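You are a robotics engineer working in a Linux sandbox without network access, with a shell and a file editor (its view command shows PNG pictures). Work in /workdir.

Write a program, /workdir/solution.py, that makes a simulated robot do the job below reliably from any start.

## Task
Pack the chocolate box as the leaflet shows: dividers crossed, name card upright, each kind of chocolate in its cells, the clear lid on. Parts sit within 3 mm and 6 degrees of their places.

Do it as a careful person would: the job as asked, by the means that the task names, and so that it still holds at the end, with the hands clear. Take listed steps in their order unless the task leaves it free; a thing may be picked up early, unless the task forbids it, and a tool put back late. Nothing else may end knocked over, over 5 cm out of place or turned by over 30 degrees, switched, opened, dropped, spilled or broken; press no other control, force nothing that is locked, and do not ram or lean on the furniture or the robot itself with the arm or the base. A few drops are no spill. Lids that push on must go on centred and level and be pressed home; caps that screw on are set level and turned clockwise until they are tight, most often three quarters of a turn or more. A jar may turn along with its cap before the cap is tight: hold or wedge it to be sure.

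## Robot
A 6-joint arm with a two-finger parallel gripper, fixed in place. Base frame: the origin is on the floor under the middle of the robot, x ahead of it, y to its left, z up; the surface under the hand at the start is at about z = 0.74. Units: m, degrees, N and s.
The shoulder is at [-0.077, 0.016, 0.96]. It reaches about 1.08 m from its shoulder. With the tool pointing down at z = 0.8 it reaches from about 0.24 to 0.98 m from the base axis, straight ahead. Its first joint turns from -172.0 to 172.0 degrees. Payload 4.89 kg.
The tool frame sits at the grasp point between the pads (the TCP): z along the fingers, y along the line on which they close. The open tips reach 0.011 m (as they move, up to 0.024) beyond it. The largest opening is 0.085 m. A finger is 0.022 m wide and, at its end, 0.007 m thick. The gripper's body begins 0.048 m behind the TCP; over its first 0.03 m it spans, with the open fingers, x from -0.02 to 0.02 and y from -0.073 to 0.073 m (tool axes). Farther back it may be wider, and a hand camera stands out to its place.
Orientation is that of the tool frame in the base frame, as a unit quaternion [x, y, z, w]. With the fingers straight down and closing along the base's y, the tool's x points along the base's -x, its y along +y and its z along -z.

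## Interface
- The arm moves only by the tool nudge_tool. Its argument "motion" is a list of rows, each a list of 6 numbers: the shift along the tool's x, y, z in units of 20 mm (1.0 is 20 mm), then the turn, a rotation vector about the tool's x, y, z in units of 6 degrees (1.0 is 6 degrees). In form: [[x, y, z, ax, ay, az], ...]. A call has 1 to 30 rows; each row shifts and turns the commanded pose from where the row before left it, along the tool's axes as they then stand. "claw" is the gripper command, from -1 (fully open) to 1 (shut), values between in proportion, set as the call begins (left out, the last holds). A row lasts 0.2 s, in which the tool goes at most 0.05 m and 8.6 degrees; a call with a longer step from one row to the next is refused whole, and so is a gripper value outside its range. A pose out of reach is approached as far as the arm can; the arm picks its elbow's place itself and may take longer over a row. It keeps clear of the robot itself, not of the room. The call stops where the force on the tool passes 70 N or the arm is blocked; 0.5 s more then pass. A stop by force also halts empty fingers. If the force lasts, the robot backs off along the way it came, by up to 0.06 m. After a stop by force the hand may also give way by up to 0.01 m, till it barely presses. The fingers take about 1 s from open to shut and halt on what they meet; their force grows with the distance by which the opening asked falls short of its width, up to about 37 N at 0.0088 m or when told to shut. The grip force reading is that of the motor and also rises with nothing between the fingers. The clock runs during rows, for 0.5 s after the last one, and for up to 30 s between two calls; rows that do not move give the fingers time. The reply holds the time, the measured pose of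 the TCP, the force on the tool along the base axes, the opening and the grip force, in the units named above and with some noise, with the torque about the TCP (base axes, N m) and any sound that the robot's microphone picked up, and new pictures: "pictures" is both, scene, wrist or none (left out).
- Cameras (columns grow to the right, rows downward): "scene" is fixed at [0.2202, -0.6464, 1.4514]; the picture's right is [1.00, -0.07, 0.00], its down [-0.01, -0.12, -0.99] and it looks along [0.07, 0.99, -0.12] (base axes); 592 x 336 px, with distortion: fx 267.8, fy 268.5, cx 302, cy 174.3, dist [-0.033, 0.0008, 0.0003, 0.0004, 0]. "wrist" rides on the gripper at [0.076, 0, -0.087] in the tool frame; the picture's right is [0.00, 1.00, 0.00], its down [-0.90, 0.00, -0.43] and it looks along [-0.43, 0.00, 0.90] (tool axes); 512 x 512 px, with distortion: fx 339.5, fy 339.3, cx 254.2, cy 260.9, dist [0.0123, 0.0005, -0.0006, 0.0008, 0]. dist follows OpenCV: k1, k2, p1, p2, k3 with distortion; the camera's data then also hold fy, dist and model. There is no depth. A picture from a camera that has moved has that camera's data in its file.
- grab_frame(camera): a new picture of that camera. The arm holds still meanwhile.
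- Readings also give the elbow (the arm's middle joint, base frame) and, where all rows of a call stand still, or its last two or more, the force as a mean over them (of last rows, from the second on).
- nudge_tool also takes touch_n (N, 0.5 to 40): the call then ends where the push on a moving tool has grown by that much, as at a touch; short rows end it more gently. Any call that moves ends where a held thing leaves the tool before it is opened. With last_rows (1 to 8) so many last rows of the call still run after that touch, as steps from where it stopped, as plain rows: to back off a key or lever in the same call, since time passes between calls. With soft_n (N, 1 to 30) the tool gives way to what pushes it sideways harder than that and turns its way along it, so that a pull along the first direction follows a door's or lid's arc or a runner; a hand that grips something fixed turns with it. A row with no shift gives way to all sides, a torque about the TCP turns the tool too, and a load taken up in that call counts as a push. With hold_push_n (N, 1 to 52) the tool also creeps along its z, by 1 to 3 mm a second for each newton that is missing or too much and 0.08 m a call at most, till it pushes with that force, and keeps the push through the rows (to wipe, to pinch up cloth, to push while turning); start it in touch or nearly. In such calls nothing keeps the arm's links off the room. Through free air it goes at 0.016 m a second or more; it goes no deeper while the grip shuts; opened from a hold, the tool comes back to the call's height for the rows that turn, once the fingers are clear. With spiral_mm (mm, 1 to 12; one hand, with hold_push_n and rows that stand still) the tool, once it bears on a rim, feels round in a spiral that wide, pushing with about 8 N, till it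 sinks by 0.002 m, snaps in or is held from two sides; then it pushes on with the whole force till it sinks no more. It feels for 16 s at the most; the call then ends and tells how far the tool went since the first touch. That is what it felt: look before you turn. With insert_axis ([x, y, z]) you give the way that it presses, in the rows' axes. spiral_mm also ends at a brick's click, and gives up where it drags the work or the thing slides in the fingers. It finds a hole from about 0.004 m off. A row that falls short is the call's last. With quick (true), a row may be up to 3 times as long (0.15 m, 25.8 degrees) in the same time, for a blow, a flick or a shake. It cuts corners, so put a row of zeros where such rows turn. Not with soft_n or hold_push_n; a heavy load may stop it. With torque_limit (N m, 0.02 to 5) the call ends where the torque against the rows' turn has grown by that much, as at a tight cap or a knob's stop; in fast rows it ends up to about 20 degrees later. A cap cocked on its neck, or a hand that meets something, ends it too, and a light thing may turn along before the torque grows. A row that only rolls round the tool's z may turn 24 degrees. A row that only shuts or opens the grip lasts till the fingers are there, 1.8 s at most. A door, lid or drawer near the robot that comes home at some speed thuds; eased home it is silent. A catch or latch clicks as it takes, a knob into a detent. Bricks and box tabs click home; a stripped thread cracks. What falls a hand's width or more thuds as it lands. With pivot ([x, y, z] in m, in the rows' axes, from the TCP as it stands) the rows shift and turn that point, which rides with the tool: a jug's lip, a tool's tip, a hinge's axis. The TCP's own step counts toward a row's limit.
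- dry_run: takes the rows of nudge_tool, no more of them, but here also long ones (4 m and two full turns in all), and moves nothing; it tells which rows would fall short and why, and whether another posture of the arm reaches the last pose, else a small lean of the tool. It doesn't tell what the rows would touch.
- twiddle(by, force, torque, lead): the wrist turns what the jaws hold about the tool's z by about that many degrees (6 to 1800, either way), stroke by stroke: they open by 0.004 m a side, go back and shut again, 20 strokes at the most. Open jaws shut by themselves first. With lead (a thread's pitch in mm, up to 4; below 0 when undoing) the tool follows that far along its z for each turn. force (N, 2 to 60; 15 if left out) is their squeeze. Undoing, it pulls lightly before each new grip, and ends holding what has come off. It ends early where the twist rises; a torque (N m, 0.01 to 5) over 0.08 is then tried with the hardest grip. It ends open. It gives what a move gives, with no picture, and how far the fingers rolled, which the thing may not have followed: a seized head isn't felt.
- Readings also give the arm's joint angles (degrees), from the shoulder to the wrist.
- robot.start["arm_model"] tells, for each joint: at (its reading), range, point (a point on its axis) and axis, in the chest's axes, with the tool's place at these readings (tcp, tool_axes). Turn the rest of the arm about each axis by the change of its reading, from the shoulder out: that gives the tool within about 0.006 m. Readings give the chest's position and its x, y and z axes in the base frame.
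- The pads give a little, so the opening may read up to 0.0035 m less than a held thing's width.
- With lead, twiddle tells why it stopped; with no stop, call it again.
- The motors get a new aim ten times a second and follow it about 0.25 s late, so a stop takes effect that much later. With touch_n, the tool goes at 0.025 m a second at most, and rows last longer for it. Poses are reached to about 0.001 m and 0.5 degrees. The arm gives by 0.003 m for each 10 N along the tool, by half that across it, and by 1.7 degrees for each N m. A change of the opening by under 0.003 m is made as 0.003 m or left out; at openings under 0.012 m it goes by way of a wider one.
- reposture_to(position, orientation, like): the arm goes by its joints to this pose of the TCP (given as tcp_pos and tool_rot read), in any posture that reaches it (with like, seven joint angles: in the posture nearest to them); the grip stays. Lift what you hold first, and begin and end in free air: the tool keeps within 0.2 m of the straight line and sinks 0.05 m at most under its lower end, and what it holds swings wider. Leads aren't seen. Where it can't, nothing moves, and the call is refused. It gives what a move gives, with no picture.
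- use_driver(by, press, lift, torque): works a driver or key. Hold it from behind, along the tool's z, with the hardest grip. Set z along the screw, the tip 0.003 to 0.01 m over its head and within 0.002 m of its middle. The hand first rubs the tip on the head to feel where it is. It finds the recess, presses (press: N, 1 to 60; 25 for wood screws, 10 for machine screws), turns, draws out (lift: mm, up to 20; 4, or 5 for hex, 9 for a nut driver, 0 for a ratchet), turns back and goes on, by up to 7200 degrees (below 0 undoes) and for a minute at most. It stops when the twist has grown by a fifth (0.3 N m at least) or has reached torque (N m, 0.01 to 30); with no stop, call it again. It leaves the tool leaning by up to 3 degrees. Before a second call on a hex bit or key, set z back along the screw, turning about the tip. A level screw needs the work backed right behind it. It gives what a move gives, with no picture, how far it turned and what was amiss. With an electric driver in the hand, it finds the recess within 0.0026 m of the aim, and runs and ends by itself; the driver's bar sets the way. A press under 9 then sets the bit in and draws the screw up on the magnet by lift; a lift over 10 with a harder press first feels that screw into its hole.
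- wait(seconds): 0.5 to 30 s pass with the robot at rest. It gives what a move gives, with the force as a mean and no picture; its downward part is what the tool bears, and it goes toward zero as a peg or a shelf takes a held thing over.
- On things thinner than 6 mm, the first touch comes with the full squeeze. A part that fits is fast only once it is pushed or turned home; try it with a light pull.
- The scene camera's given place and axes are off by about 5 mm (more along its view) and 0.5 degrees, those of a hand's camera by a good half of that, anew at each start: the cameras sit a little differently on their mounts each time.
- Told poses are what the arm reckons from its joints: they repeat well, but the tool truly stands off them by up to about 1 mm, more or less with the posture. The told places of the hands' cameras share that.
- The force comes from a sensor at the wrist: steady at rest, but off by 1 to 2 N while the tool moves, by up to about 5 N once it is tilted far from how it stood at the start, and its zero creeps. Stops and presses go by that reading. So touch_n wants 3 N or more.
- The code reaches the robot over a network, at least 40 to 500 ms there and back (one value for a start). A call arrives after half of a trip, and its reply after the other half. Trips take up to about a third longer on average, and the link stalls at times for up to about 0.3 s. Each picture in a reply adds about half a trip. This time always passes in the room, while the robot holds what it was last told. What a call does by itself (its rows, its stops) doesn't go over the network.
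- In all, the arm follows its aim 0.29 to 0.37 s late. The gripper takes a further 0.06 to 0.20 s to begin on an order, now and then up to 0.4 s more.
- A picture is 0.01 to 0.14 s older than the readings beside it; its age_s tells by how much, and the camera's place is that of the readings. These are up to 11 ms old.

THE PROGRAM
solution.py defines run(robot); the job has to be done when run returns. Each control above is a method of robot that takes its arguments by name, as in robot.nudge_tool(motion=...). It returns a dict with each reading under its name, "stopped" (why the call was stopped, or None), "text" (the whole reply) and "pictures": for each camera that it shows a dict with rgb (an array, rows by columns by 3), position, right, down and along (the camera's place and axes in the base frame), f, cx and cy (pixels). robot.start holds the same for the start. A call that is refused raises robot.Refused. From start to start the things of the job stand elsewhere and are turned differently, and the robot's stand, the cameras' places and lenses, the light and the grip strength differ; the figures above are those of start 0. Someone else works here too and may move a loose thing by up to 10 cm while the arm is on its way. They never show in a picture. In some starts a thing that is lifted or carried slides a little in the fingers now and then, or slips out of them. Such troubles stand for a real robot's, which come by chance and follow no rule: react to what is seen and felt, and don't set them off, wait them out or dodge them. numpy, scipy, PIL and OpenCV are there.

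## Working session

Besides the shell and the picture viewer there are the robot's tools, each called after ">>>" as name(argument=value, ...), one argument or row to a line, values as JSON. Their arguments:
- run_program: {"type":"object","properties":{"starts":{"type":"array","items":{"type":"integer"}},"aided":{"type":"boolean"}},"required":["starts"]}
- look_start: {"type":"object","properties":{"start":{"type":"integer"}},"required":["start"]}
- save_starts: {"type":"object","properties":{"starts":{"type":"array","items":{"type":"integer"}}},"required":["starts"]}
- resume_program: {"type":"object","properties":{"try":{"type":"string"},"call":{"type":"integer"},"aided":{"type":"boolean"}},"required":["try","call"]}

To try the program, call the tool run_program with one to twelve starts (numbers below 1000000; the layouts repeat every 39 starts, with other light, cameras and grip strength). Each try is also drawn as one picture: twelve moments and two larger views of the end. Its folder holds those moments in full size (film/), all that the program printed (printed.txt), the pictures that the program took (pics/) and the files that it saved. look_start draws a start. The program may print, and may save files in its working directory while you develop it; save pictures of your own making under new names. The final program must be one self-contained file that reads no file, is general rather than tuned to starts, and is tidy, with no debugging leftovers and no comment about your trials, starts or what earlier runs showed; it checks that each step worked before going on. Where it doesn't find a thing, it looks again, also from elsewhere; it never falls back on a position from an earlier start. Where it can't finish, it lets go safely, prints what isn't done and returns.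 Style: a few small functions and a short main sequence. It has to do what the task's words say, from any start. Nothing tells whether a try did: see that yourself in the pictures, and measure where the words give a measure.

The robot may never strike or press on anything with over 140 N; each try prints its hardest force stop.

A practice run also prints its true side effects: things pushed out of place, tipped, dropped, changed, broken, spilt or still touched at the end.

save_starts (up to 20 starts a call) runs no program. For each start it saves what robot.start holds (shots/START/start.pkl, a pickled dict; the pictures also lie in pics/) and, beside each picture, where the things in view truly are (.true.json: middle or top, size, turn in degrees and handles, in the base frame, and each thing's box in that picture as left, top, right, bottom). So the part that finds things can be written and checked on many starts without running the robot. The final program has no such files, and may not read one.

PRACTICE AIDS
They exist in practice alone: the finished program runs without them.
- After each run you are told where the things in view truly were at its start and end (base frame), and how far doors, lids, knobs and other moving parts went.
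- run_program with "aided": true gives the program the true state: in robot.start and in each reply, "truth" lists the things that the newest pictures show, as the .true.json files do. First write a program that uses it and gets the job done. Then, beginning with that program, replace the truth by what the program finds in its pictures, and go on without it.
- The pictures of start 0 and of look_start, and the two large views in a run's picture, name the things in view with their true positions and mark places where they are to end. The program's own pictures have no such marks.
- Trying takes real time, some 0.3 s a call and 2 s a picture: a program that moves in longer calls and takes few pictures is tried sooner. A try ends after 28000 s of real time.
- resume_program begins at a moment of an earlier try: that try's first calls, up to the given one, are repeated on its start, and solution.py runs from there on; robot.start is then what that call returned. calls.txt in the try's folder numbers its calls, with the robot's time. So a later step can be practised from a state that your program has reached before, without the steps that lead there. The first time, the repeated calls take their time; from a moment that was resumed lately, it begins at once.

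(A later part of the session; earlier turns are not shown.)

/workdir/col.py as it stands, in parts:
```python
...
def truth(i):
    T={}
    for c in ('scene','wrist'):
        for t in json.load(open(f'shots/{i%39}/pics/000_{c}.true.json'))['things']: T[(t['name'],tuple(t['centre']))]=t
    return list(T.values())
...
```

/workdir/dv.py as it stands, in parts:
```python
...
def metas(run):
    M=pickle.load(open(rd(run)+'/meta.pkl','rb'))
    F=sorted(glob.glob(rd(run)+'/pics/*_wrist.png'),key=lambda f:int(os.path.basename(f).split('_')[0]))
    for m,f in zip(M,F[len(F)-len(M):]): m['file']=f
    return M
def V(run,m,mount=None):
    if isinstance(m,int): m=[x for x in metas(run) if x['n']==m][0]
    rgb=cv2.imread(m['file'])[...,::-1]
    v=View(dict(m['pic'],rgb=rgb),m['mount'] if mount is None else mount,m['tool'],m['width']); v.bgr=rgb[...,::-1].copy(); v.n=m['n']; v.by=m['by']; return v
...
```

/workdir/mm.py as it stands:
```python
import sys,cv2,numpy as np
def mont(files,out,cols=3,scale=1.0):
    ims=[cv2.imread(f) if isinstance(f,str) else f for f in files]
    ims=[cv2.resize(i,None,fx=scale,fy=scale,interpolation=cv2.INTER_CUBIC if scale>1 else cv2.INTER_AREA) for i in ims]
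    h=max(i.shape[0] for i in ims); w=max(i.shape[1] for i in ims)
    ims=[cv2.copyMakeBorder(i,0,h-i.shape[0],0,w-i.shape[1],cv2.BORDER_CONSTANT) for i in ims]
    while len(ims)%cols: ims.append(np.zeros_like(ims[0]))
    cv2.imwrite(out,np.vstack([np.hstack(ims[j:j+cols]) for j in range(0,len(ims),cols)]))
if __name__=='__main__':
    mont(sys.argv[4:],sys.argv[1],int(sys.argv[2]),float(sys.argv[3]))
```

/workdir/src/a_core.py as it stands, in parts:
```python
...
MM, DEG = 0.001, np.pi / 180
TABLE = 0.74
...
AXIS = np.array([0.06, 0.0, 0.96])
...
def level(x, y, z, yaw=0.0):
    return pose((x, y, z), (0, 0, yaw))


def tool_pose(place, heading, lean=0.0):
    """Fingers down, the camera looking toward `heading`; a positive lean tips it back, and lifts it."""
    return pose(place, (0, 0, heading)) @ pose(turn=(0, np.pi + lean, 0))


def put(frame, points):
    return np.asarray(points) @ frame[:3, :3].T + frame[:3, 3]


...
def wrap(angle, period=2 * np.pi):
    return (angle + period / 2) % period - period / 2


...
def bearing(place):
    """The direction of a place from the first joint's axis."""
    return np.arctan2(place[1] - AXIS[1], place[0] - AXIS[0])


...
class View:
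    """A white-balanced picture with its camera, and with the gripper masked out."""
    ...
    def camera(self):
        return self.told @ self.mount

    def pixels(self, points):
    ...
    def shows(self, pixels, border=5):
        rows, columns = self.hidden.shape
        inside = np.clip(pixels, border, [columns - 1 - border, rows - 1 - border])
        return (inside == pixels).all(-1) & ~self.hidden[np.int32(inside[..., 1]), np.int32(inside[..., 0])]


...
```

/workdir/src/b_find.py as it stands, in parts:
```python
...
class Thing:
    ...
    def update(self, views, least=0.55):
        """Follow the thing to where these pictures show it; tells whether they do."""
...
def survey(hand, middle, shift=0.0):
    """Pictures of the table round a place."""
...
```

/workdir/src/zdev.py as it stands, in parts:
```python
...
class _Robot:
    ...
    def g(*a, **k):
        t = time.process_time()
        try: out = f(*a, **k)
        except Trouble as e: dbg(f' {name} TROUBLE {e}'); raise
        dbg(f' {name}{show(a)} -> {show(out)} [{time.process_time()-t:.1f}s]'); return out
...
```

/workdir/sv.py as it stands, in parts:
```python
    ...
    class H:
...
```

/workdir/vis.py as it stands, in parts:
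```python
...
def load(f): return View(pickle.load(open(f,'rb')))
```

>>> run_program(
  starts=[103,117,100,118,119,120,121,122,123,124,125,126],
)

```text
start 103: the program ran to its end; ended at 939 s after 495 calls; force stops 0; side effects: none; picture: runs/020_start103/film.png
truly, at the start (base frame, m): chocolate box middle [0.539, 0.504, 0.751], turned -37.0 degrees; long divider middle [0.323, 0.599, 0.756], turned -28.0 degrees; long divider middle [0.338, 0.628, 0.756], turned -28.0 degrees; short divider middle [0.353, 0.656, 0.756], turned -28.0 degrees; short divider middle [0.368, 0.684, 0.756], turned -28.0 degrees; short divider middle [0.383, 0.712, 0.756], turned -28.0 degrees; name card middle [0.398, 0.74, 0.764], turned -28.0 degrees; dark chocolate middle [0.537, 0.226, 0.754], turned -108.0 degrees; dark chocolate middle [0.607, 0.283, 0.754], turned -168.0 degrees; dark chocolate middle [0.73, 0.246, 0.764], turned -140.0 degrees; dark chocolate middle [0.522, 0.313, 0.754], turned 6.0 degrees; milk chocolate middle [0.882, 0.286, 0.751], turned 10.0 degrees; milk chocolate middle [0.358, 0.457, 0.751], turned -106.0 degrees; milk chocolate middle [0.772, 0.511, 0.751], turned -124.0 degrees; milk chocolate middle [0.447, 0.384, 0.751], turned -43.0 degrees; pink chocolate middle [0.809, 0.452, 0.752], turned -95.0 degrees
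truly, at the end (base frame, m): chocolate box middle [0.539, 0.503, 0.751], turned -36.0 degrees; long divider middle [0.549, 0.516, 0.753], turned -36.0 degrees; long divider middle [0.525, 0.484, 0.753], turned -36.0 degrees; short divider middle [0.536, 0.5, 0.753], turned 54.0 degrees; short divider middle [0.504, 0.524, 0.753], turned 54.0 degrees; short divider middle [0.57, 0.476, 0.753], turned 54.0 degrees; name card middle [0.575, 0.553, 0.761], turned -36.0 degrees; dark chocolate middle [0.561, 0.432, 0.759], turned -157.0 degrees; dark chocolate middle [0.512, 0.567, 0.759], turned -145.0 degrees; dark chocolate middle [0.552, 0.487, 0.759], turned 171.0 degrees; dark chocolate middle [0.52, 0.511, 0.759], turned 45.0 degrees; milk chocolate middle [0.576, 0.521, 0.756], turned 54.0 degrees; milk chocolate middle [0.585, 0.464, 0.756], turned -125.0 degrees; milk chocolate middle [0.497, 0.48, 0.756], turned -127.0 degrees; milk chocolate middle [0.489, 0.535, 0.756], turned -36.0 degrees; pink chocolate middle [0.464, 0.503, 0.757], turned -72.0 degrees
The box is packed.

start 117: the program ran to its end; ended at 1089 s after 570 calls; force stops 0; side effects: none; picture: runs/020_start117/film.png
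truly, at the start (base frame, m): chocolate box middle [0.394, 0.652, 0.751], turned -10.0 degrees; long divider middle [0.177, 0.687, 0.756], turned -12.0 degrees; long divider middle [0.184, 0.718, 0.756], turned -12.0 degrees; short divider middle [0.19, 0.75, 0.756], turned -12.0 degrees; short divider middle [0.197, 0.781, 0.756], turned -12.0 degrees; short divider middle [0.203, 0.812, 0.756], turned -12.0 degrees; name card middle [0.21, 0.843, 0.764], turned -12.0 degrees; dark chocolate middle [0.374, 0.42, 0.754], turned -148.0 degrees; dark chocolate middle [0.659, 0.638, 0.764], turned 39.0 degrees; dark chocolate middle [0.725, 0.485, 0.754], turned 144.0 degrees; milk chocolate middle [0.695, 0.768, 0.751], turned 81.0 degrees; milk chocolate middle [0.578, 0.445, 0.751], turned 3.0 degrees; milk chocolate middle [0.507, 0.473, 0.751], turned 3.0 degrees; milk chocolate middle [0.359, 0.521, 0.751], turned -158.0 degrees; pink chocolate middle [0.72, 0.641, 0.762], turned 102.0 degrees; white chocolate middle [0.652, 0.443, 0.75], turned -35.0 degrees
truly, at the end (base frame, m): chocolate box middle [0.395, 0.652, 0.751], turned -10.0 degrees; long divider middle [0.398, 0.668, 0.753], turned -10.0 degrees; long divider middle [0.391, 0.628, 0.753], turned -10.0 degrees; short divider middle [0.394, 0.648, 0.753], turned 80.0 degrees; short divider middle [0.355, 0.655, 0.753], turned 80.0 degrees; short divider middle [0.434, 0.641, 0.753], turned 80.0 degrees; name card middle [0.406, 0.713, 0.761], turned -10.0 degrees; dark chocolate middle [0.446, 0.597, 0.759], turned 160.0 degrees; dark chocolate middle [0.375, 0.651, 0.759], turned 72.0 degrees; dark chocolate middle [0.342, 0.697, 0.759], turned -179.0 degrees; dark chocolate middle [0.413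, 0.643, 0.759], turned 142.0 degrees; milk chocolate middle [0.368, 0.612, 0.756], turned 80.0 degrees; milk chocolate middle [0.421, 0.683, 0.756], turned 80.0 degrees; milk chocolate middle [0.335, 0.658, 0.756], turned 81.0 degrees; milk chocolate middle [0.454, 0.637, 0.756], turned -101.0 degrees; pink chocolate middle [0.329, 0.618, 0.757], turned -103.0 degrees
The box is packed.

start 100: the program ran to its end; ended at 1048 s after 548 calls; force stops 0; side effects: none; picture: runs/020_start100/film.png
truly, at the start (base frame, m): chocolate box middle [0.225, 0.538, 0.751], turned -9.0 degrees; long divider middle [0.0, 0.539, 0.756], turned -9.0 degrees; long divider middle [0.005, 0.571, 0.756], turned -9.0 degrees; short divider middle [0.01, 0.603, 0.756], turned -9.0 degrees; short divider middle [0.015, 0.634, 0.756], turned -9.0 degrees; short divider middle [0.02, 0.666, 0.756], turned -9.0 degrees; name card middle [0.025, 0.698, 0.764], turned -9.0 degrees; dark chocolate middle [0.552, 0.797, 0.754], turned 34.0 degrees; dark chocolate middle [0.178, 0.723, 0.754], turned -175.0 degrees; dark chocolate middle [0.422, 0.83, 0.754], turned 168.0 degrees; dark chocolate middle [0.52, 0.449, 0.754], turned 88.0 degrees; milk chocolate middle [0.601, 0.666, 0.761], turned 98.0 degrees; milk chocolate middle [0.39, 0.51, 0.751], turned 178.0 degrees; milk chocolate middle [0.535, 0.603, 0.761], turned 171.0 degrees; milk chocolate middle [0.321, 0.685, 0.751], turned 125.0 degrees; pink chocolate middle [0.608, 0.802, 0.752], turned -98.0 degrees
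truly, at the end (base frame, m): chocolate box middle [0.226, 0.54, 0.751], turned -9.0 degrees; long divider middle [0.229, 0.557, 0.753], turned 171.0 degrees; long divider middle [0.223, 0.517, 0.753], turned 171.0 degrees; short divider middle [0.225, 0.537, 0.753], turned -99.0 degrees; short divider middle [0.186, 0.543, 0.753], turned -99.0 degrees; short divider middle [0.265, 0.531, 0.753], turned -99.0 degrees; name card middle [0.236, 0.602, 0.761], turned -9.0 degrees; dark chocolate middle [0.206, 0.538, 0.759], turned 72.0 degrees; dark chocolate middle [0.279, 0.488, 0.759], turned 102.0 degrees; dark chocolate middle [0.246, 0.533, 0.759], turned 100.0 degrees; dark chocolate middle [0.172, 0.585, 0.759], turned 127.0 degrees; milk chocolate middle [0.199, 0.5, 0.756], turned 171.0 degrees; milk chocolate middle [0.166, 0.544, 0.756], turned 171.0 degrees; milk chocolate middle [0.285, 0.527, 0.756], turned 171.0 degrees; milk chocolate middle [0.252, 0.573, 0.756], turned 171.0 degrees; pink chocolate middle [0.159, 0.505, 0.757], turned -69.0 degrees
The box is packed.

start 118: the program ran to its end; ended at 1045 s after 534 calls; force stops 0; side effects: none; picture: runs/020_start118/film.png
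truly, at the start (base frame, m): chocolate box middle [0.68, 0.227, 0.751], turned 0.0 degrees; long divider middle [0.697, 0.484, 0.756], turned -93.0 degrees; long divider middle [0.729, 0.482, 0.756], turned -93.0 degrees; short divider middle [0.761, 0.48, 0.756], turned -93.0 degrees; short divider middle [0.793, 0.478, 0.756], turned -93.0 degrees; short divider middle [0.825, 0.476, 0.756], turned -93.0 degrees; name card middle [0.857, 0.474, 0.764], turned -93.0 degrees; dark chocolate middle [0.845, 0.155, 0.754], turned -141.0 degrees; dark chocolate middle [0.82, 0.073, 0.764], turned 14.0 degrees; dark chocolate middle [0.84, -0.043, 0.764], turned 127.0 degrees; dark chocolate middle [0.897, -0.089, 0.758], turned -117.0 degrees; milk chocolate middle [0.681, 0.108, 0.751], turned 56.0 degrees; milk chocolate middle [0.612, 0.056, 0.751], turned -114.0 degrees; milk chocolate middle [0.795, -0.196, 0.751], turned -9.0 degrees; milk chocolate middle [0.733, -0.172, 0.751], turned 152.0 degrees; pink chocolate middle [0.769, 0.339, 0.752], turned 65.0 degrees
truly, at the end (base frame, m): chocolate box middle [0.68, 0.228, 0.751], turned 0.0 degrees; long divider middle [0.68, 0.245, 0.753], turned -180.0 degrees; long divider middle [0.68, 0.205, 0.753], turned -180.0 degrees; short divider middle [0.68, 0.225, 0.753], turned -90.0 degrees; short divider middle [0.64, 0.224, 0.753], turned -90.0 degrees; short divider middle [0.72, 0.225, 0.753], turned -90.0 degrees; name card middle [0.68, 0.29, 0.761], turned 0.0 degrees; dark chocolate middle [0.7, 0.224, 0.759], turned -140.0 degrees; dark chocolate middle [0.74, 0.184, 0.759], turned 12.0 degrees; dark chocolate middle [0.66, 0.223, 0.759], turned -128.0 degrees; dark chocolate middle [0.619,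 0.263, 0.759], turned -49.0 degrees; milk chocolate middle [0.66, 0.184, 0.756], turned 90.0 degrees; milk chocolate middle [0.62, 0.223, 0.756], turned 2.0 degrees; milk chocolate middle [0.74, 0.224, 0.756], turned 1.0 degrees; milk chocolate middle [0.7, 0.263, 0.756], turned -89.0 degrees; pink chocolate middle [0.62, 0.184, 0.757], turned 107.0 degrees
The box is packed.

start 119: the program ran to its end; ended at 1059 s after 522 calls; force stops 0; side effects: none; picture: runs/020_start119/film.png
truly, at the start (base frame, m): chocolate box middle [0.337, 0.615, 0.751], turned -178.0 degrees; long divider middle [0.104, 0.53, 0.756], turned -8.0 degrees; long divider middle [0.108, 0.562, 0.756], turned -8.0 degrees; short divider middle [0.113, 0.593, 0.756], turned -8.0 degrees; short divider middle [0.117, 0.625, 0.756], turned -8.0 degrees; short divider middle [0.121, 0.657, 0.756], turned -8.0 degrees; name card middle [0.125, 0.689, 0.764], turned -8.0 degrees; dark chocolate middle [0.726, 0.73, 0.754], turned 8.0 degrees; dark chocolate middle [0.665, 0.753, 0.754], turned 13.0 degrees; dark chocolate middle [0.589, 0.733, 0.754], turned 0.0 degrees; dark chocolate middle [0.565, 0.396, 0.754], turned -75.0 degrees; milk chocolate middle [0.317, 0.466, 0.751], turned 95.0 degrees; milk chocolate middle [0.762, 0.613, 0.751], turned 148.0 degrees; milk chocolate middle [0.533, 0.762, 0.751], turned 47.0 degrees; milk chocolate middle [0.518, 0.705, 0.751], turned 95.0 degrees; pink chocolate middle [0.409, 0.44, 0.752], turned 99.0 degrees
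truly, at the end (base frame, m): chocolate box middle [0.338, 0.616, 0.751], turned -178.0 degrees; long divider middle [0.338, 0.601, 0.753], turned 2.0 degrees; long divider middle [0.337, 0.641, 0.753], turned 2.0 degrees; short divider middle [0.338, 0.621, 0.753], turned 92.0 degrees; short divider middle [0.377, 0.622, 0.753], turned 92.0 degrees; short divider middle [0.298, 0.62, 0.753], turned 92.0 degrees; name card middle [0.34, 0.554, 0.761], turned -178.0 degrees; dark chocolate middle [0.318, 0.62, 0.759], turned 1.0 degrees; dark chocolate middle [0.276, 0.658, 0.759], turned -25.0 degrees; dark chocolate middle [0.358, 0.621, 0.759], turned 30.0 degrees; dark chocolate middle [0.4, 0.583, 0.759], turned -27.0 degrees; milk chocolate middle [0.357, 0.661, 0.756], turned -179.0 degrees; milk chocolate middle [0.278, 0.619, 0.756], turned -177.0 degrees; milk chocolate middle [0.397, 0.623, 0.756], turned 93.0 degrees; milk chocolate middle [0.319, 0.58, 0.756], turned -178.0 degrees; pink chocolate middle [0.279, 0.58, 0.757], turned 146.0 degrees
Trying again: it slipped out of the fingers
The box is packed.

start 120: the program ran to its end; ended at 1880 s after 898 calls; force stops 0; side effects: none; picture: runs/020_start120/film.png
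truly, at the start (base frame, m): chocolate box middle [0.406, 0.519, 0.751], turned -45.0 degrees; long divider middle [0.124, 0.587, 0.756], turned -51.0 degrees; long divider middle [0.149, 0.607, 0.756], turned -51.0 degrees; short divider middle [0.173, 0.628, 0.756], turned -51.0 degrees; short divider middle [0.198, 0.648, 0.756], turned -51.0 degrees; short divider middle [0.223, 0.668, 0.756], turned -51.0 degrees; name card middle [0.248, 0.688, 0.764], turned -51.0 degrees; dark chocolate middle [0.326, 0.606, 0.754], turned 139.0 degrees; dark chocolate middle [0.728, 0.379, 0.754], turned 130.0 degrees; dark chocolate middle [0.62, 0.513, 0.754], turned 103.0 degrees; dark chocolate middle [0.496, 0.185, 0.754], turned -15.0 degrees; milk chocolate middle [0.44, 0.408, 0.752], turned -72.0 degrees; milk chocolate middle [0.624, 0.301, 0.761], turned 0.0 degrees; milk chocolate middle [0.556, 0.136, 0.751], turned 61.0 degrees; milk chocolate middle [0.359, 0.225, 0.751], turned -16.0 degrees; pink chocolate middle [0.239, 0.455, 0.752], turned -13.0 degrees
truly, at the end (base frame, m): chocolate box middle [0.409, 0.523, 0.751], turned -44.0 degrees; long divider middle [0.42, 0.535, 0.753], turned 136.0 degrees; long divider middle [0.392, 0.506, 0.753], turned 136.0 degrees; short divider middle [0.406, 0.521, 0.753], turned -134.0 degrees; short divider middle [0.377, 0.549, 0.753], turned -134.0 degrees; short divider middle [0.435, 0.492, 0.753], turned -134.0 degrees; name card middle [0.453, 0.567, 0.761], turned -44.0 degrees; dark chocolate middle [0.42, 0.506, 0.759], turned 37.0 degrees; dark chocolate middle [0.391, 0.59, 0.759], turned 162.0 degrees; dark chocolate middle [0.391, 0.533, 0.759], turned 119.0 degrees; dark chocolate middle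 [0.496, 0.185, 0.754], turned -15.0 degrees; milk chocolate middle [0.448, 0.478, 0.756], turned 47.0 degrees; milk chocolate middle [0.449, 0.534, 0.756], turned 45.0 degrees; milk chocolate middle [0.362, 0.561, 0.756], turned 136.0 degrees; milk chocolate middle [0.359, 0.225, 0.751], turned -16.0 degrees; pink chocolate middle [0.476, 0.506, 0.757], turned -27.0 degrees
Trying again: no milk chocolate is to be seen
Trying again: no milk chocolate is to be seen
Trying again: no milk chocolate is to be seen
Trying again: no milk chocolate is to be seen
Trying again: no milk chocolate is to be seen
Trying again: no milk chocolate is to be seen
Trying again: no milk chocolate is to be seen
Trying again: no milk chocolate is to be seen
Trying again: no milk chocolate is to be seen
Trying again: no milk chocolate is to be seen
Trying again: no milk chocolate is to be seen
Trying again: no milk chocolate is to be seen
Trying again: no milk chocolate is to be seen
Trying again: no milk chocolate is to be seen
Trying again: no milk chocolate is to be seen
Trying again: no milk chocolate is to be seen
Trying again: no milk chocolate is to be seen
Trying again: no milk chocolate is to be seen
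Trying again: no milk chocolate is to be seen
Trying again: no milk chocolate is to be seen
Trying again: no milk chocolate is to be seen
Trying again: no milk chocolate is to be seen
Trying again: no milk chocolate is to be seen
Trying again: no milk chocolate is to be seen
Trying again: no milk chocolate is to be seen
Trying again: no milk chocolate is to be seen
Trying again: no milk chocolate is to be seen
Trying again: no milk chocolate is to be seen
Trying again: no milk chocolate is to be seen
Trying again: no milk chocolate is to be seen
Not done: chocolates, lid

start 121: the program ran to its end; ended at 1373 s after 685 calls; force stops 0; side effects: none; picture: runs/020_start121/film.png
truly, at the start (base frame, m): chocolate box middle [0.705, 0.031, 0.751], turned -90.0 degrees; long divider middle [0.621, 0.311, 0.756], turned -127.0 degrees; long divider middle [0.647, 0.292, 0.756], turned -127.0 degrees; short divider middle [0.673, 0.272, 0.756], turned -127.0 degrees; short divider middle [0.698, 0.253, 0.756], turned -127.0 degrees; short divider middle [0.724, 0.234, 0.756], turned -127.0 degrees; name card middle [0.749, 0.215, 0.764], turned -127.0 degrees; dark chocolate middle [0.94, -0.092, 0.754], turned -2.0 degrees; dark chocolate middle [0.732, -0.339, 0.753], turned 4.0 degrees; dark chocolate middle [0.548, -0.22, 0.754], turned -112.0 degrees; dark chocolate middle [0.618, -0.235, 0.764], turned 74.0 degrees; milk chocolate middle [0.53, 0.059, 0.751], turned 88.0 degrees; milk chocolate middle [0.589, 0.123, 0.751], turned 147.0 degrees; milk chocolate middle [0.486, 0.08, 0.751], turned 97.0 degrees; milk chocolate middle [0.761, -0.411, 0.751], turned 154.0 degrees; pink chocolate middle [0.52, -0.057, 0.752], turned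 178.0 degrees
truly, at the end (base frame, m): chocolate box middle [0.706, 0.032, 0.751], turned -90.0 degrees; long divider middle [0.722, 0.032, 0.753], turned 90.0 degrees; long divider middle [0.682, 0.032, 0.753], turned 90.0 degrees; short divider middle [0.703, 0.032, 0.753], turned -180.0 degrees; short divider middle [0.703, 0.072, 0.753], turned -180.0 degrees; short divider middle [0.703, -0.007, 0.753], turned -180.0 degrees; name card middle [0.768, 0.032, 0.761], turned -90.0 degrees; dark chocolate middle [0.662, -0.028, 0.759], turned -79.0 degrees; dark chocolate middle [0.702, 0.012, 0.759], turned 117.0 degrees; dark chocolate middle [0.702, 0.051, 0.759], turned -64.0 degrees; dark chocolate middle [0.742, 0.092, 0.759], turned 102.0 degrees; milk chocolate middle [0.663, 0.052, 0.756], turned 91.0 degrees; milk chocolate middle [0.702, 0.092, 0.756], turned 180.0 degrees; milk chocolate middle [0.702, -0.028, 0.756], turned 90.0 degrees; milk chocolate middle [0.742, 0.011, 0.756], turned -179.0 degrees; pink chocolate middle [0.741, -0.028, 0.757], turned -153.0 degrees
Trying again: no dark chocolate is where one seemed to be
Trying again: no dark chocolate is where one seemed to be
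Trying again: no dark chocolate is where one seemed to be
Trying again: no dark chocolate is where one seemed to be
Trying again: no dark chocolate is where one seemed to be
The box is packed.

start 122: the program ran to its end; ended at 1078 s after 559 calls; force stops 0; side effects: none; picture: runs/020_start122/film.png
truly, at the start (base frame, m): chocolate box middle [0.383, 0.589, 0.751], turned -18.0 degrees; long divider middle [0.186, 0.492, 0.756], turned 20.0 degrees; long divider middle [0.175, 0.522, 0.756], turned 20.0 degrees; short divider middle [0.164, 0.552, 0.756], turned 20.0 degrees; short divider middle [0.153, 0.582, 0.756], turned 20.0 degrees; short divider middle [0.142, 0.612, 0.756], turned 20.0 degrees; name card middle [0.131, 0.642, 0.764], turned 20.0 degrees; dark chocolate middle [0.653, 0.66, 0.764], turned 12.0 degrees; dark chocolate middle [0.567, 0.739, 0.754], turned -169.0 degrees; dark chocolate middle [0.635, 0.732, 0.754], turned -179.0 degrees; dark chocolate middle [0.788, 0.739, 0.754], turned -156.0 degrees; milk chocolate middle [0.407, 0.433, 0.751], turned 2.0 degrees; milk chocolate middle [0.582, 0.68, 0.761], turned -27.0 degrees; milk chocolate middle [0.824, 0.503, 0.751], turned -36.0 degrees; milk chocolate middle [0.46, 0.422, 0.751], turned -114.0 degrees; pink chocolate middle [0.67, 0.555, 0.762], turned 50.0 degrees
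truly, at the end (base frame, m): chocolate box middle [0.385, 0.59, 0.751], turned -18.0 degrees; long divider middle [0.391, 0.605, 0.753], turned -18.0 degrees; long divider middle [0.378, 0.567, 0.753], turned -18.0 degrees; short divider middle [0.385, 0.586, 0.753], turned 72.0 degrees; short divider middle [0.347, 0.599, 0.753], turned 72.0 degrees; short divider middle [0.422, 0.574, 0.753], turned 72.0 degrees; name card middle [0.405, 0.649, 0.761], turned -18.0 degrees; dark chocolate middle [0.339, 0.643, 0.759], turned 25.0 degrees; dark chocolate middle [0.403, 0.58, 0.759], turned 115.0 degrees; dark chocolate middle [0.365, 0.592, 0.759], turned -153.0 degrees; dark chocolate middle [0.429, 0.53, 0.759], turned 140.0 degrees; milk chocolate middle [0.415, 0.617, 0.756], turned 73.0 degrees; milk chocolate middle [0.352, 0.555, 0.756], turned -18.0 degrees; milk chocolate middle [0.441, 0.567, 0.756], turned -18.0 degrees; milk chocolate middle [0.327, 0.605, 0.756], turned -107.0 degrees; pink chocolate middle [0.315, 0.567, 0.757], turned 138.0 degrees
Trying again: it slipped out of the fingers
The box is packed.

start 123: the program ran to its end; ended at 1241 s after 608 calls; force stops 0; side effects: none; picture: runs/020_start123/film.png
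truly, at the start (base frame, m): chocolate box middle [0.328, 0.602, 0.751], turned 5.0 degrees; long divider middle [0.064, 0.592, 0.756], turned -16.0 degrees; long divider middle [0.073, 0.622, 0.756], turned -16.0 degrees; short divider middle [0.082, 0.653, 0.756], turned -16.0 degrees; short divider middle [0.091, 0.684, 0.756], turned -16.0 degrees; short divider middle [0.1, 0.714, 0.756], turned -16.0 degrees; name card middle [0.109, 0.745, 0.764], turned -16.0 degrees; dark chocolate middle [0.457, 0.459, 0.754], turned -46.0 degrees; dark chocolate middle [0.759, 0.633, 0.754], turned -179.0 degrees; dark chocolate middle [0.53, 0.543, 0.764], turned -23.0 degrees; dark chocolate middle [0.478, 0.356, 0.754], turned 100.0 degrees; milk chocolate middle [0.601, 0.746, 0.751], turned 47.0 degrees; milk chocolate middle [0.602, 0.607, 0.761], turned 28.0 degrees; milk chocolate middle [0.683, 0.611, 0.752], turned 138.0 degrees; milk chocolate middle [0.71, 0.699, 0.751], turned 115.0 degrees; pink chocolate middle [0.376, 0.465, 0.752], turned 104.0 degrees
truly, at the end (base frame, m): chocolate box middle [0.329, 0.603, 0.751], turned 4.0 degrees; long divider middle [0.328, 0.619, 0.753], turned -176.0 degrees; long divider middle [0.331, 0.579, 0.753], turned -176.0 degrees; short divider middle [0.329, 0.6, 0.753], turned -86.0 degrees; short divider middle [0.29, 0.597, 0.753], turned -85.0 degrees; short divider middle [0.369, 0.603, 0.753], turned -86.0 degrees; name card middle [0.324, 0.665, 0.761], turned 4.0 degrees; dark chocolate middle [0.309, 0.597, 0.759], turned -24.0 degrees; dark chocolate middle [0.266, 0.634, 0.759], turned -128.0 degrees; dark chocolate middle [0.349, 0.6, 0.759], turned -60.0 degrees; dark chocolate middle [0.392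, 0.563, 0.759], turned 118.0 degrees; milk chocolate middle [0.345, 0.641, 0.756], turned 94.0 degrees; milk chocolate middle [0.312, 0.557, 0.756], turned 94.0 degrees; milk chocolate middle [0.269, 0.595, 0.756], turned 94.0 degrees; milk chocolate middle [0.388, 0.602, 0.756], turned -176.0 degrees; pink chocolate middle [0.386, 0.643, 0.757], turned 121.0 degrees
The box is packed.

start 124: the program ran to its end; ended at 954 s after 512 calls; force stops 0; side effects: none; picture: runs/020_start124/film.png
truly, at the start (base frame, m): chocolate box middle [0.412, 0.613, 0.751], turned 2.0 degrees; long divider middle [0.189, 0.526, 0.756], turned 5.0 degrees; long divider middle [0.186, 0.558, 0.756], turned 5.0 degrees; short divider middle [0.184, 0.59, 0.756], turned 5.0 degrees; short divider middle [0.181, 0.622, 0.756], turned 5.0 degrees; short divider middle [0.178, 0.654, 0.756], turned 5.0 degrees; name card middle [0.176, 0.685, 0.764], turned 5.0 degrees; dark chocolate middle [0.524, 0.361, 0.754], turned -136.0 degrees; dark chocolate middle [0.799, 0.536, 0.754], turned 31.0 degrees; dark chocolate middle [0.677, 0.745, 0.754], turned -157.0 degrees; dark chocolate middle [0.608, 0.714, 0.754], turned -30.0 degrees; milk chocolate middle [0.618, 0.537, 0.761], turned -157.0 degrees; milk chocolate middle [0.557, 0.743, 0.751], turned -158.0 degrees; milk chocolate middle [0.538, 0.481, 0.751], turned 179.0 degrees; milk chocolate middle [0.456, 0.442, 0.751], turned -165.0 degrees; pink chocolate middle [0.693, 0.47, 0.752], turned 130.0 degrees
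truly, at the end (base frame, m): chocolate box middle [0.412, 0.614, 0.751], turned 2.0 degrees; long divider middle [0.412, 0.63, 0.753], turned 2.0 degrees; long divider middle [0.413, 0.59, 0.753], turned 2.0 degrees; short divider middle [0.413, 0.61, 0.753], turned 92.0 degrees; short divider middle [0.372, 0.609, 0.753], turned 92.0 degrees; short divider middle [0.453, 0.612, 0.753], turned 92.0 degrees; name card middle [0.41, 0.676, 0.761], turned 2.0 degrees; dark chocolate middle [0.474, 0.572, 0.759], turned -168.0 degrees; dark chocolate middle [0.351, 0.647, 0.759], turned 78.0 degrees; dark chocolate middle [0.433, 0.611, 0.759], turned 157.0 degrees; dark chocolate middle [0.392, 0.609, 0.759], turned 16.0 degrees; milk chocolate middle [0.472, 0.612, 0.756], turned -178.0 degrees; milk chocolate middle [0.432, 0.65, 0.756], turned -178.0 degrees; milk chocolate middle [0.394, 0.569, 0.756], turned -89.0 degrees; milk chocolate middle [0.352, 0.607, 0.756], turned -88.0 degrees; pink chocolate middle [0.471, 0.651, 0.757], turned -169.0 degrees
The box is packed.

start 125: the program ran to its end; ended at 1298 s after 609 calls; force stops 0; side effects: none; picture: runs/020_start125/film.png
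truly, at the start (base frame, m): chocolate box middle [0.262, 0.599, 0.751], turned 0.0 degrees; long divider middle [0.071, 0.573, 0.756], turned -1.0 degrees; long divider middle [0.072, 0.605, 0.756], turned -1.0 degrees; short divider middle [0.072, 0.637, 0.756], turned -1.0 degrees; short divider middle [0.073, 0.669, 0.756], turned -1.0 degrees; short divider middle [0.073, 0.701, 0.756], turned -1.0 degrees; name card middle [0.074, 0.733, 0.764], turned -1.0 degrees; dark chocolate middle [0.625, 0.778, 0.754], turned -92.0 degrees; dark chocolate middle [0.568, 0.449, 0.754], turned -164.0 degrees; dark chocolate middle [0.276, 0.452, 0.754], turned 45.0 degrees; dark chocolate middle [0.442, 0.731, 0.754], turned 103.0 degrees; milk chocolate middle [0.464, 0.586, 0.761], turned 83.0 degrees; milk chocolate middle [0.319, 0.371, 0.751], turned -135.0 degrees; milk chocolate middle [0.515, 0.462, 0.751], turned 80.0 degrees; milk chocolate middle [0.516, 0.77, 0.751], turned -76.0 degrees; pink chocolate middle [0.584, 0.571, 0.762], turned 120.0 degrees
truly, at the end (base frame, m): chocolate box middle [0.262, 0.599, 0.751], turned 0.0 degrees; long divider middle [0.262, 0.615, 0.753], turned 0.0 degrees; long divider middle [0.262, 0.575, 0.753], turned 0.0 degrees; short divider middle [0.262, 0.595, 0.753], turned 89.0 degrees; short divider middle [0.222, 0.596, 0.753], turned 89.0 degrees; short divider middle [0.302, 0.595, 0.753], turned 90.0 degrees; name card middle [0.262, 0.661, 0.761], turned 0.0 degrees; dark chocolate middle [0.242, 0.595, 0.759], turned -46.0 degrees; dark chocolate middle [0.202, 0.635, 0.759], turned -117.0 degrees; dark chocolate middle [0.322, 0.555, 0.759], turned 0.0 degrees; dark chocolate middle [0.282, 0.594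, 0.759], turned 44.0 degrees; milk chocolate middle [0.321, 0.595, 0.756], turned 90.0 degrees; milk chocolate middle [0.282, 0.635, 0.756], turned -90.0 degrees; milk chocolate middle [0.202, 0.596, 0.756], turned 179.0 degrees; milk chocolate middle [0.242, 0.554, 0.756], turned -90.0 degrees; pink chocolate middle [0.321, 0.634, 0.757], turned -118.0 degrees
The box is packed.

start 126: the program ran to its end; ended at 995 s after 534 calls; force stops 0; side effects: none; picture: runs/020_start126/film.png
truly, at the start (base frame, m): chocolate box middle [0.326, 0.596, 0.751], turned 1.0 degrees; long divider middle [0.119, 0.453, 0.756], turned 20.0 degrees; long divider middle [0.108, 0.484, 0.756], turned 20.0 degrees; short divider middle [0.097, 0.514, 0.756], turned 20.0 degrees; short divider middle [0.086, 0.544, 0.756], turned 20.0 degrees; short divider middle [0.076, 0.574, 0.756], turned 20.0 degrees; name card middle [0.065, 0.604, 0.764], turned 20.0 degrees; dark chocolate middle [0.258, 0.401, 0.754], turned 41.0 degrees; dark chocolate middle [0.502, 0.451, 0.754], turned -9.0 degrees; dark chocolate middle [0.755, 0.678, 0.754], turned -67.0 degrees; dark chocolate middle [0.467, 0.601, 0.764], turned -95.0 degrees; milk chocolate middle [0.208, 0.727, 0.751], turned -90.0 degrees; milk chocolate middle [0.685, 0.492, 0.751], turned -147.0 degrees; milk chocolate middle [0.506, 0.765, 0.751], turned -131.0 degrees; milk chocolate middle [0.445, 0.538, 0.761], turned -177.0 degrees; pink chocolate middle [0.596, 0.534, 0.762], turned -174.0 degrees
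truly, at the end (base frame, m): chocolate box middle [0.326, 0.601, 0.751], turned 2.0 degrees; long divider middle [0.325, 0.618, 0.753], turned 2.0 degrees; long divider middle [0.326, 0.578, 0.753], turned 2.0 degrees; short divider middle [0.326, 0.598, 0.753], turned 91.0 degrees; short divider middle [0.286, 0.597, 0.753], turned 91.0 degrees; short divider middle [0.366, 0.599, 0.753], turned 91.0 degrees; name card middle [0.324, 0.664, 0.761], turned 2.0 degrees; dark chocolate middle [0.388, 0.559, 0.759], turned -5.0 degrees; dark chocolate middle [0.265, 0.635, 0.759], turned 37.0 degrees; dark chocolate middle [0.306, 0.596, 0.759], turned -7.0 degrees; dark chocolate middle [0.347, 0.597, 0.759], turned -136.0 degrees; milk chocolate middle [0.267, 0.596, 0.756], turned -89.0 degrees; milk chocolate middle [0.345, 0.637, 0.756], turned -88.0 degrees; milk chocolate middle [0.307, 0.556, 0.756], turned -88.0 degrees; milk chocolate middle [0.386, 0.599, 0.756], turned -88.0 degrees; pink chocolate middle [0.268, 0.555, 0.757], turned -145.0 degrees
The box is packed.
```

```bash
cd /workdir && cat sv.py; grep -H "LIDON\|GAIN" runs/020_*/dev.txt | grep -v "GAIN.* 0\.0[0-9]* " | cut -c1-200 | head -60; python sv.py 020_start120
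```

```text
from dv import *
import re
def survey_of(run,k=0):
    M=metas(run); S=[m for m in M if m['by']=='survey'][6*k:6*k+6]
    l=[l for l in open(rd(run)+'/dev.txt') if l.startswith(' calibrate(')][-1]
    g=re.search(r'box \[([-\d.]+), ([-\d.]+), [-\d.]+\] yaw ([-\d.]+)',l)
    sc=Scene(M[0]["tool"][:3,3]); sc.box.pose=level(float(g.group(1))*MM,float(g.group(2))*MM,TABLE,float(g.group(3))*DEG)
    views=[V(run,m) for m in S]
    return sc,views
def ortho(views,middle,span,cell=.002):
    ch=[Chart(views,lambda r,y,l,i=i:[l-r-y,l-r,l][i],middle,span,cell) for i in range(3)]
    return np.uint8(np.clip(np.exp(np.stack([c.share for c in ch],-1))*128,0,255)).copy(),ch[0]
def do_survey(sc,views):
    class H:
        def grip(s,w): pass
    g=sc.survey.__func__.__globals__; old=g['survey']; g['survey']=lambda *a:views
    try: sc.survey(H())
    finally: g['survey']=old
def show(sc,views):
    im,ch=ortho(views,np.r_[sc.box.pose[:2,3]+(.08,.05),TABLE+.017],.5)
    im=im[::-1].copy()
    px=lambda p:(int((p[0]-ch.points[0,0,0])/ch.cell),len(im)-1-int((p[1]-ch.points[0,0,1])/ch.cell))
    for s in sc.loose:
        cv2.circle(im,px(s.place),10,(0,255,0),1); cv2.putText(im,f'{s.kind.name[0]}{int(s.score*100)}',tuple(np.add(px(s.place),(9,-6))),0,.4,(255,255,0),1)
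    for t in (sc.lid,sc.rack,sc.box): cv2.drawMarker(im,px(t.pose[:3,3]),(0,255,255))
    cv2.line(im,*[px(put(inv(sc.front),(x,0,0))) for x in(-.6,.6)],(0,0,255))
    return im
if __name__=='__main__':
    ims=[]
    for run in sys.argv[1:]:
        sc,views=survey_of(run); do_survey(sc,views); im=show(sc,views); cv2.putText(im,run,(4,16),0,.55,(0,255,255),1); ims.append(im)
    mont(ims,'tmp/m.png',3,1)
runs/020_start100/dev.txt:LIDON 0.89 [[1.0, -0.4, 0.7], [1.0, -0.4, 0.4], [1.0, -0.4, 0.8], [1.0, -0.4, 0.5]] 0.6035865776312045
runs/020_start103/dev.txt:LIDON 0.88 [[1.0, 0.9, 0.5], [1.0, 0.9, 0.6], [1.0, 0.9, 0.5], [1.0, 0.9, 0.6]] 0.0629694829281634
runs/020_start117/dev.txt:LIDON 0.94 [[1.4, 0.2, 0.2], [1.1, 0.2, 0.4], [1.4, 0.2, 0.3], [1.1, 0.2, 0.5]] 0.502286211353411
runs/020_start118/dev.txt:LIDON 0.91 [[1.2, 1.6, 0.3], [0.9, 1.6, 0.1], [1.2, 1.6, 0.2], [0.9, 1.6, 0.0]] 0.4010544890796456
runs/020_start119/dev.txt:LIDON 0.94 [[-0.9, -0.6, 0.4], [-0.3, -0.6, 1.0], [-0.9, -0.7, 0.3], [-0.3, -0.7, 0.9]] 0.5237143683801809
runs/020_start121/dev.txt:LIDON 0.94 [[0.5, 1.4, 0.2], [0.7, 1.4, 0.3], [0.5, 1.4, 0.2], [0.7, 1.4, 0.4]] 0.3095661779488295
runs/020_start122/dev.txt:LIDON 0.96 [[1.3, 0.4, 0.2], [1.4, 0.4, 0.4], [1.3, 0.4, 0.4], [1.4, 0.4, 0.6]] 0.7129364273350579
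runs/020_start123/dev.txt:LIDON 0.97 [[0.4, -0.4, 1.1], [1.0, -0.4, 0.5], [0.4, -0.4, 1.2], [1.0, -0.4, 0.6]] 0.38808175919586274
runs/020_start124/dev.txt:LIDON 0.95 [[0.8, 0.0, 0.8], [1.2, 0.0, 0.4], [0.8, -0.0, 0.9], [1.2, -0.0, 0.5]] 0.2558995997969334
runs/020_start125/dev.txt:LIDON 0.95 [[-0.1, 0.5, 0.6], [-0.2, 0.5, 0.4], [-0.1, 0.5, 0.6], [-0.2, 0.5, 0.4]] 0.09993573965118671
runs/020_start126/dev.txt:LIDON 0.95 [[0.8, 0.5, 0.8], [0.6, 0.5, 0.7], [0.8, 0.5, 0.8], [0.6, 0.5, 0.7]] 0.008586376821904346Traceback (most recent call last):
  File "/workdir/sv.py", line 31, in <module>
    sc,views=survey_of(run); do_survey(sc,views); im=show(sc,views); cv2.putText(im,run,(4,16),0,.55,(0,255,255),1); ims.append(im)
                             ~~~~~~~~~^^^^^^^^^^
  File "/workdir/sv.py", line 17, in do_survey
    try: sc.survey(H())
         ~~~~~~~~~^^^^^
  File "/workdir/src/e_scene.py", line 27, in survey
    self.find_front(hand, views)
    ~~~~~~~~~~~~~~~^^^^^^^^^^^^^
  File "/workdir/src/e_scene.py", line 37, in find_front
    seek(hand, thing)
    ~~~~^^^^^^^^^^^^^
  File "/workdir/src/b_find.py", line 67, in seek
    view = hand.look_at(thing.pose[:3, 3], height)
           ^^^^^^^^^^^^
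AttributeError: 'H' object has no attribute 'look_at'
```

```bash
cd /workdir && python - <<'E'
s=open('sv.py').read()
s=s.replace("""    g=sc.survey.__func__.__globals__; old=g['survey']; g['survey']=lambda *a:views
    try: sc.survey(H())
    finally: g['survey']=old""","""    g=sc.survey.__func__.__globals__; old=g['survey'],g['seek']; g['survey']=lambda *a:views; g['seek']=lambda *a:None
    try: sc.survey(H())
    finally: g['survey'],g['seek']=old""")
open('sv.py','w').write(s)
E
python sv.py 020_start120 020_start121
```

```text
(no output)
```

View /workdir/tmp/m.png

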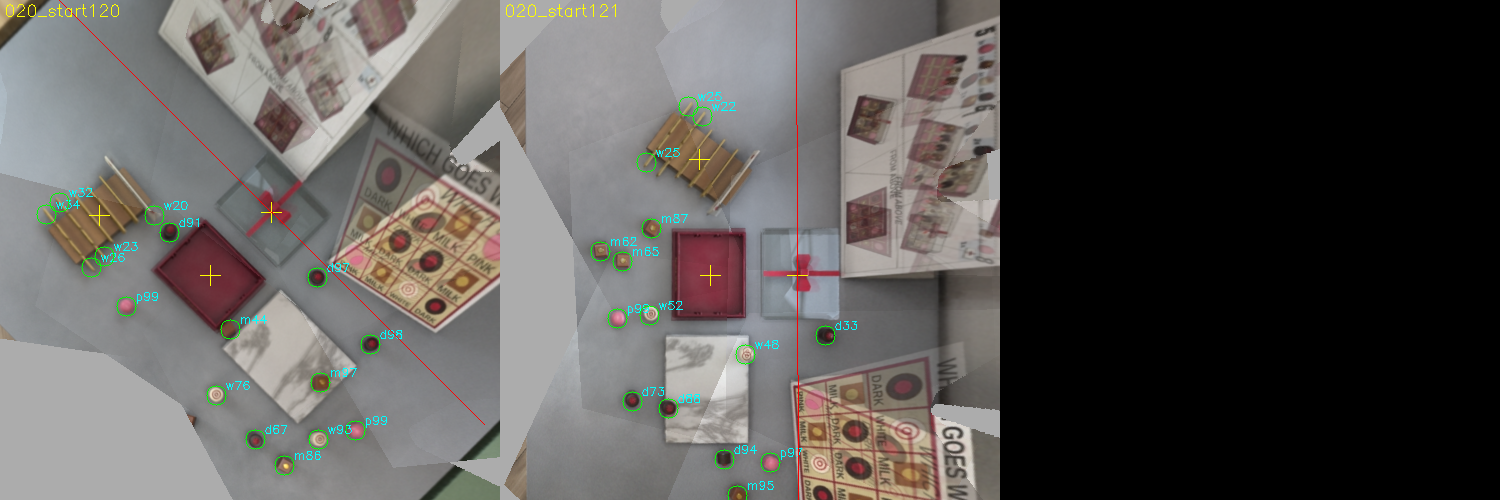

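```bash
cd /workdir && cat col.py | head -30; ls shots | wc -l; python - <<'E'
from dv import *
import json
rows=[]
for s in sorted(os.listdir('shots'),key=int):
    T=[]
    for f in glob.glob(f'shots/{s}/pics/*.true.json'):
        j=json.load(open(f)); T+= j if isinstance(j,list) else j.get('things',j)
    if s=='0': print(T[:2],set(t['name'] for t in T))
    box=[t for t in T if t['name']=='chocolate box']
    if not box: continue
    b=np.array(box[0]['middle'])
    for t in T:
        if t['name'].endswith('chocolate'):
            p=np.array(t['middle']); rows.append((int(s),norm((p-AXIS)[:2]),wrap(bearing(p)-bearing(b))/DEG))
R=np.array(rows); print(len(R)); 
for k in (1,2):
    o=R[np.argsort(R[:,k])]; print(np.round(o[:8],2).tolist()); print(np.round(o[-8:],2).tolist())
E
```

```text
from vis import *
import json,glob
def truth(i):
    T={}
    for c in ('scene','wrist'):
        for t in json.load(open(f'shots/{i%39}/pics/000_{c}.true.json'))['things']: T[(t['name'],tuple(t['centre']))]=t
    return list(T.values())
def wb(rgb):
    f=rgb[::4,::4].reshape(-1,3); m=f.max(1); ok=(m>70)&(m<235)&((m-f.min(1))<0.22*m)
    return np.median(f[ok],0)
if __name__=='__main__':
    import matplotlib; matplotlib.use('Agg'); import matplotlib.pyplot as plt
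39
[{'name': 'chocolate box', 'centre': [0.394, 0.652, 0.751], 'size': [0.177, 0.145, 0.023], 'yaw': -10.0, 'tilt': 0, 'foot_top_z': [0.74, 0.763], 'box': [301, 382, 400, 478]}, {'name': 'long divider', 'centre': [0.177, 0.687, 0.756], 'size': [0.159, 0.003, 0.016], 'yaw': -12.0, 'tilt': 0, 'foot_top_z': [0.748, 0.764], 'box': [404, 271, 437, 330]}] {'dark chocolate', 'long divider', 'white chocolate', 'milk chocolate', 'chocolate box', 'pink chocolate', 'short divider', 'name card'}Traceback (most recent call last):
  File "<stdin>", line 11, in <module>
KeyError: 'middle'
```

```bash
cd /workdir && python - <<'E'
from dv import *
import re
rows=[];B=[]
for s in range(39):
    T=truth(s)
    box=[t for t in T if t['name']=='chocolate box']
    if not box: continue
    b=np.array(box[0]['centre']); B.append((s,round(norm((b-AXIS)[:2]),2),round(bearing(b)/DEG)))
    for t in T:
        if t['name'].endswith('chocolate'):
            p=np.array(t['centre']); rows.append((int(s),norm((p-AXIS)[:2]),wrap(bearing(p)-bearing(b))/DEG))
R=np.array(rows); print(len(R)); print(B)
for k in (1,2):
    o=R[np.argsort(R[:,k])]; print(np.round(o[:10],2).tolist()); print(np.round(o[-10:],2).tolist())
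# coverage of the survey
import matplotlib; matplotlib.use('Agg'); import matplotlib.pyplot as plt
m=metas('020_start120')[0]; v0=V('020_start120',m)
def fake(tool):
    v=View.__new__(View); v.__dict__.update(v0.__dict__); v.told=tool@inv(v0.tool)@v0.told; v.tool=tool; v.mount=np.eye(4); return v
g=np.arange(0.2,1.15,.01); a=np.arange(-80,70,1.)*DEG
RR,AA=np.meshgrid(g,a); pts=np.stack([AXIS[0]+RR*np.cos(AA),RR*np.sin(AA),RR*0+TABLE+.017],-1)
fig,ax=plt.subplots(1,3,figsize=(16,7))
for x,rings in zip(ax,[((0.54, 0, (26, 0, -28)), (0.77, -12, (-26, -4, 20))),((0.53, 8, (26, 0, -28)), (0.74, -12, (-26, -4, 20))),((0.51, 6, (26, -2, -30)), (0.74, -10, (-28, -5, 19)))]):
    c=0
    for radius,lean,turns in rings:
        for way in np.array(turns)*DEG:
            v=fake(tool_pose(put(level(*AXIS[:2], TABLE, way), (radius, 0, 0.36)), way, lean * DEG))
            rays=pts-v.camera[:3,3]
            c=np.maximum(c,v.shows(v.pixels(pts),22)*(-rays[...,2]/norm(rays,axis=2)))
    x.pcolormesh(pts[...,0],pts[...,1],c,vmin=.4,vmax=1); x.plot(AXIS[0]+R[:,1]*np.cos(R[:,2]*DEG),R[:,1]*np.sin(R[:,2]*DEG),'r.',ms=3); x.set_aspect(1)
plt.tight_layout(); plt.savefig('tmp/m.png',dpi=80)
E
```

```text
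350
[(0, np.float64(0.73), 63), (1, np.float64(0.66), 20), (2, np.float64(0.67), 66), (3, np.float64(0.62), 56), (4, np.float64(0.65), 3), (5, np.float64(0.67), 61), (6, np.float64(0.66), 66), (7, np.float64(0.71), 60), (8, np.float64(0.63), 71), (9, np.float64(0.65), 66), (10, np.float64(0.54), 58), (11, np.float64(0.64), 70), (12, np.float64(0.7), 69), (13, np.float64(0.69), 72), (14, np.float64(0.75), 3), (15, np.float64(0.67), 70), (16, np.float64(0.7), 68), (17, np.float64(0.58), 49), (18, np.float64(0.71), 68), (19, np.float64(0.73), 64), (20, np.float64(0.56), 26), (21, np.float64(0.74), 72), (22, np.float64(0.56), 73), (23, np.float64(0.71), 70), (24, np.float64(0.7), 60), (25, np.float64(0.7), 46), (26, np.float64(0.7), 59), (27, np.float64(0.62), 68), (28, np.float64(0.71), 59), (29, np.float64(0.65), 66), (30, np.float64(0.7), 59), (31, np.float64(0.71), 59), (32, np.float64(0.64), 70), (33, np.float64(0.67), 67), (34, np.float64(0.72), 2), (35, np.float64(0.72), 57), (36, np.float64(0.7), 59), (37, np.float64(0.66), 67), (38, np.float64(0.68), 63)]
[[3.0, 0.37, -19.35], [4.0, 0.43, 7.88], [9.0, 0.45, -2.23], [8.0, 0.45, -16.28], [4.0, 0.46, -9.82], [4.0, 0.47, 4.4], [3.0, 0.47, -33.21], [27.0, 0.48, 1.38], [27.0, 0.48, -15.93], [37.0, 0.48, 0.32]]
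[[20.0, 1.0, -11.93], [23.0, 1.01, -13.81], [21.0, 1.01, -16.03], [35.0, 1.01, -18.63], [15.0, 1.02, -14.12], [24.0, 1.02, -16.69], [19.0, 1.03, -12.7], [28.0, 1.03, -18.57], [30.0, 1.03, -13.65], [5.0, 1.04, -15.83]]
[[3.0, 0.51, -40.98], [37.0, 0.71, -37.13], [14.0, 0.7, -35.38], [1.0, 0.76, -35.11], [1.0, 0.69, -34.53], [17.0, 0.71, -34.39], [12.0, 0.67, -33.54], [3.0, 0.47, -33.21], [4.0, 0.81, -33.13], [17.0, 0.82, -32.49]]
[[34.0, 0.6, 9.12], [3.0, 0.66, 9.99], [4.0, 0.54, 10.34], [25.0, 0.55, 10.44], [38.0, 0.77, 11.27], [26.0, 0.59, 12.03], [3.0, 0.49, 12.22], [30.0, 0.71, 12.54], [9.0, 0.74, 12.54], [10.0, 0.78, 19.07]]Traceback (most recent call last):
  File "<stdin>", line 16, in <module>
ModuleNotFoundError: No module named 'matplotlib'
```

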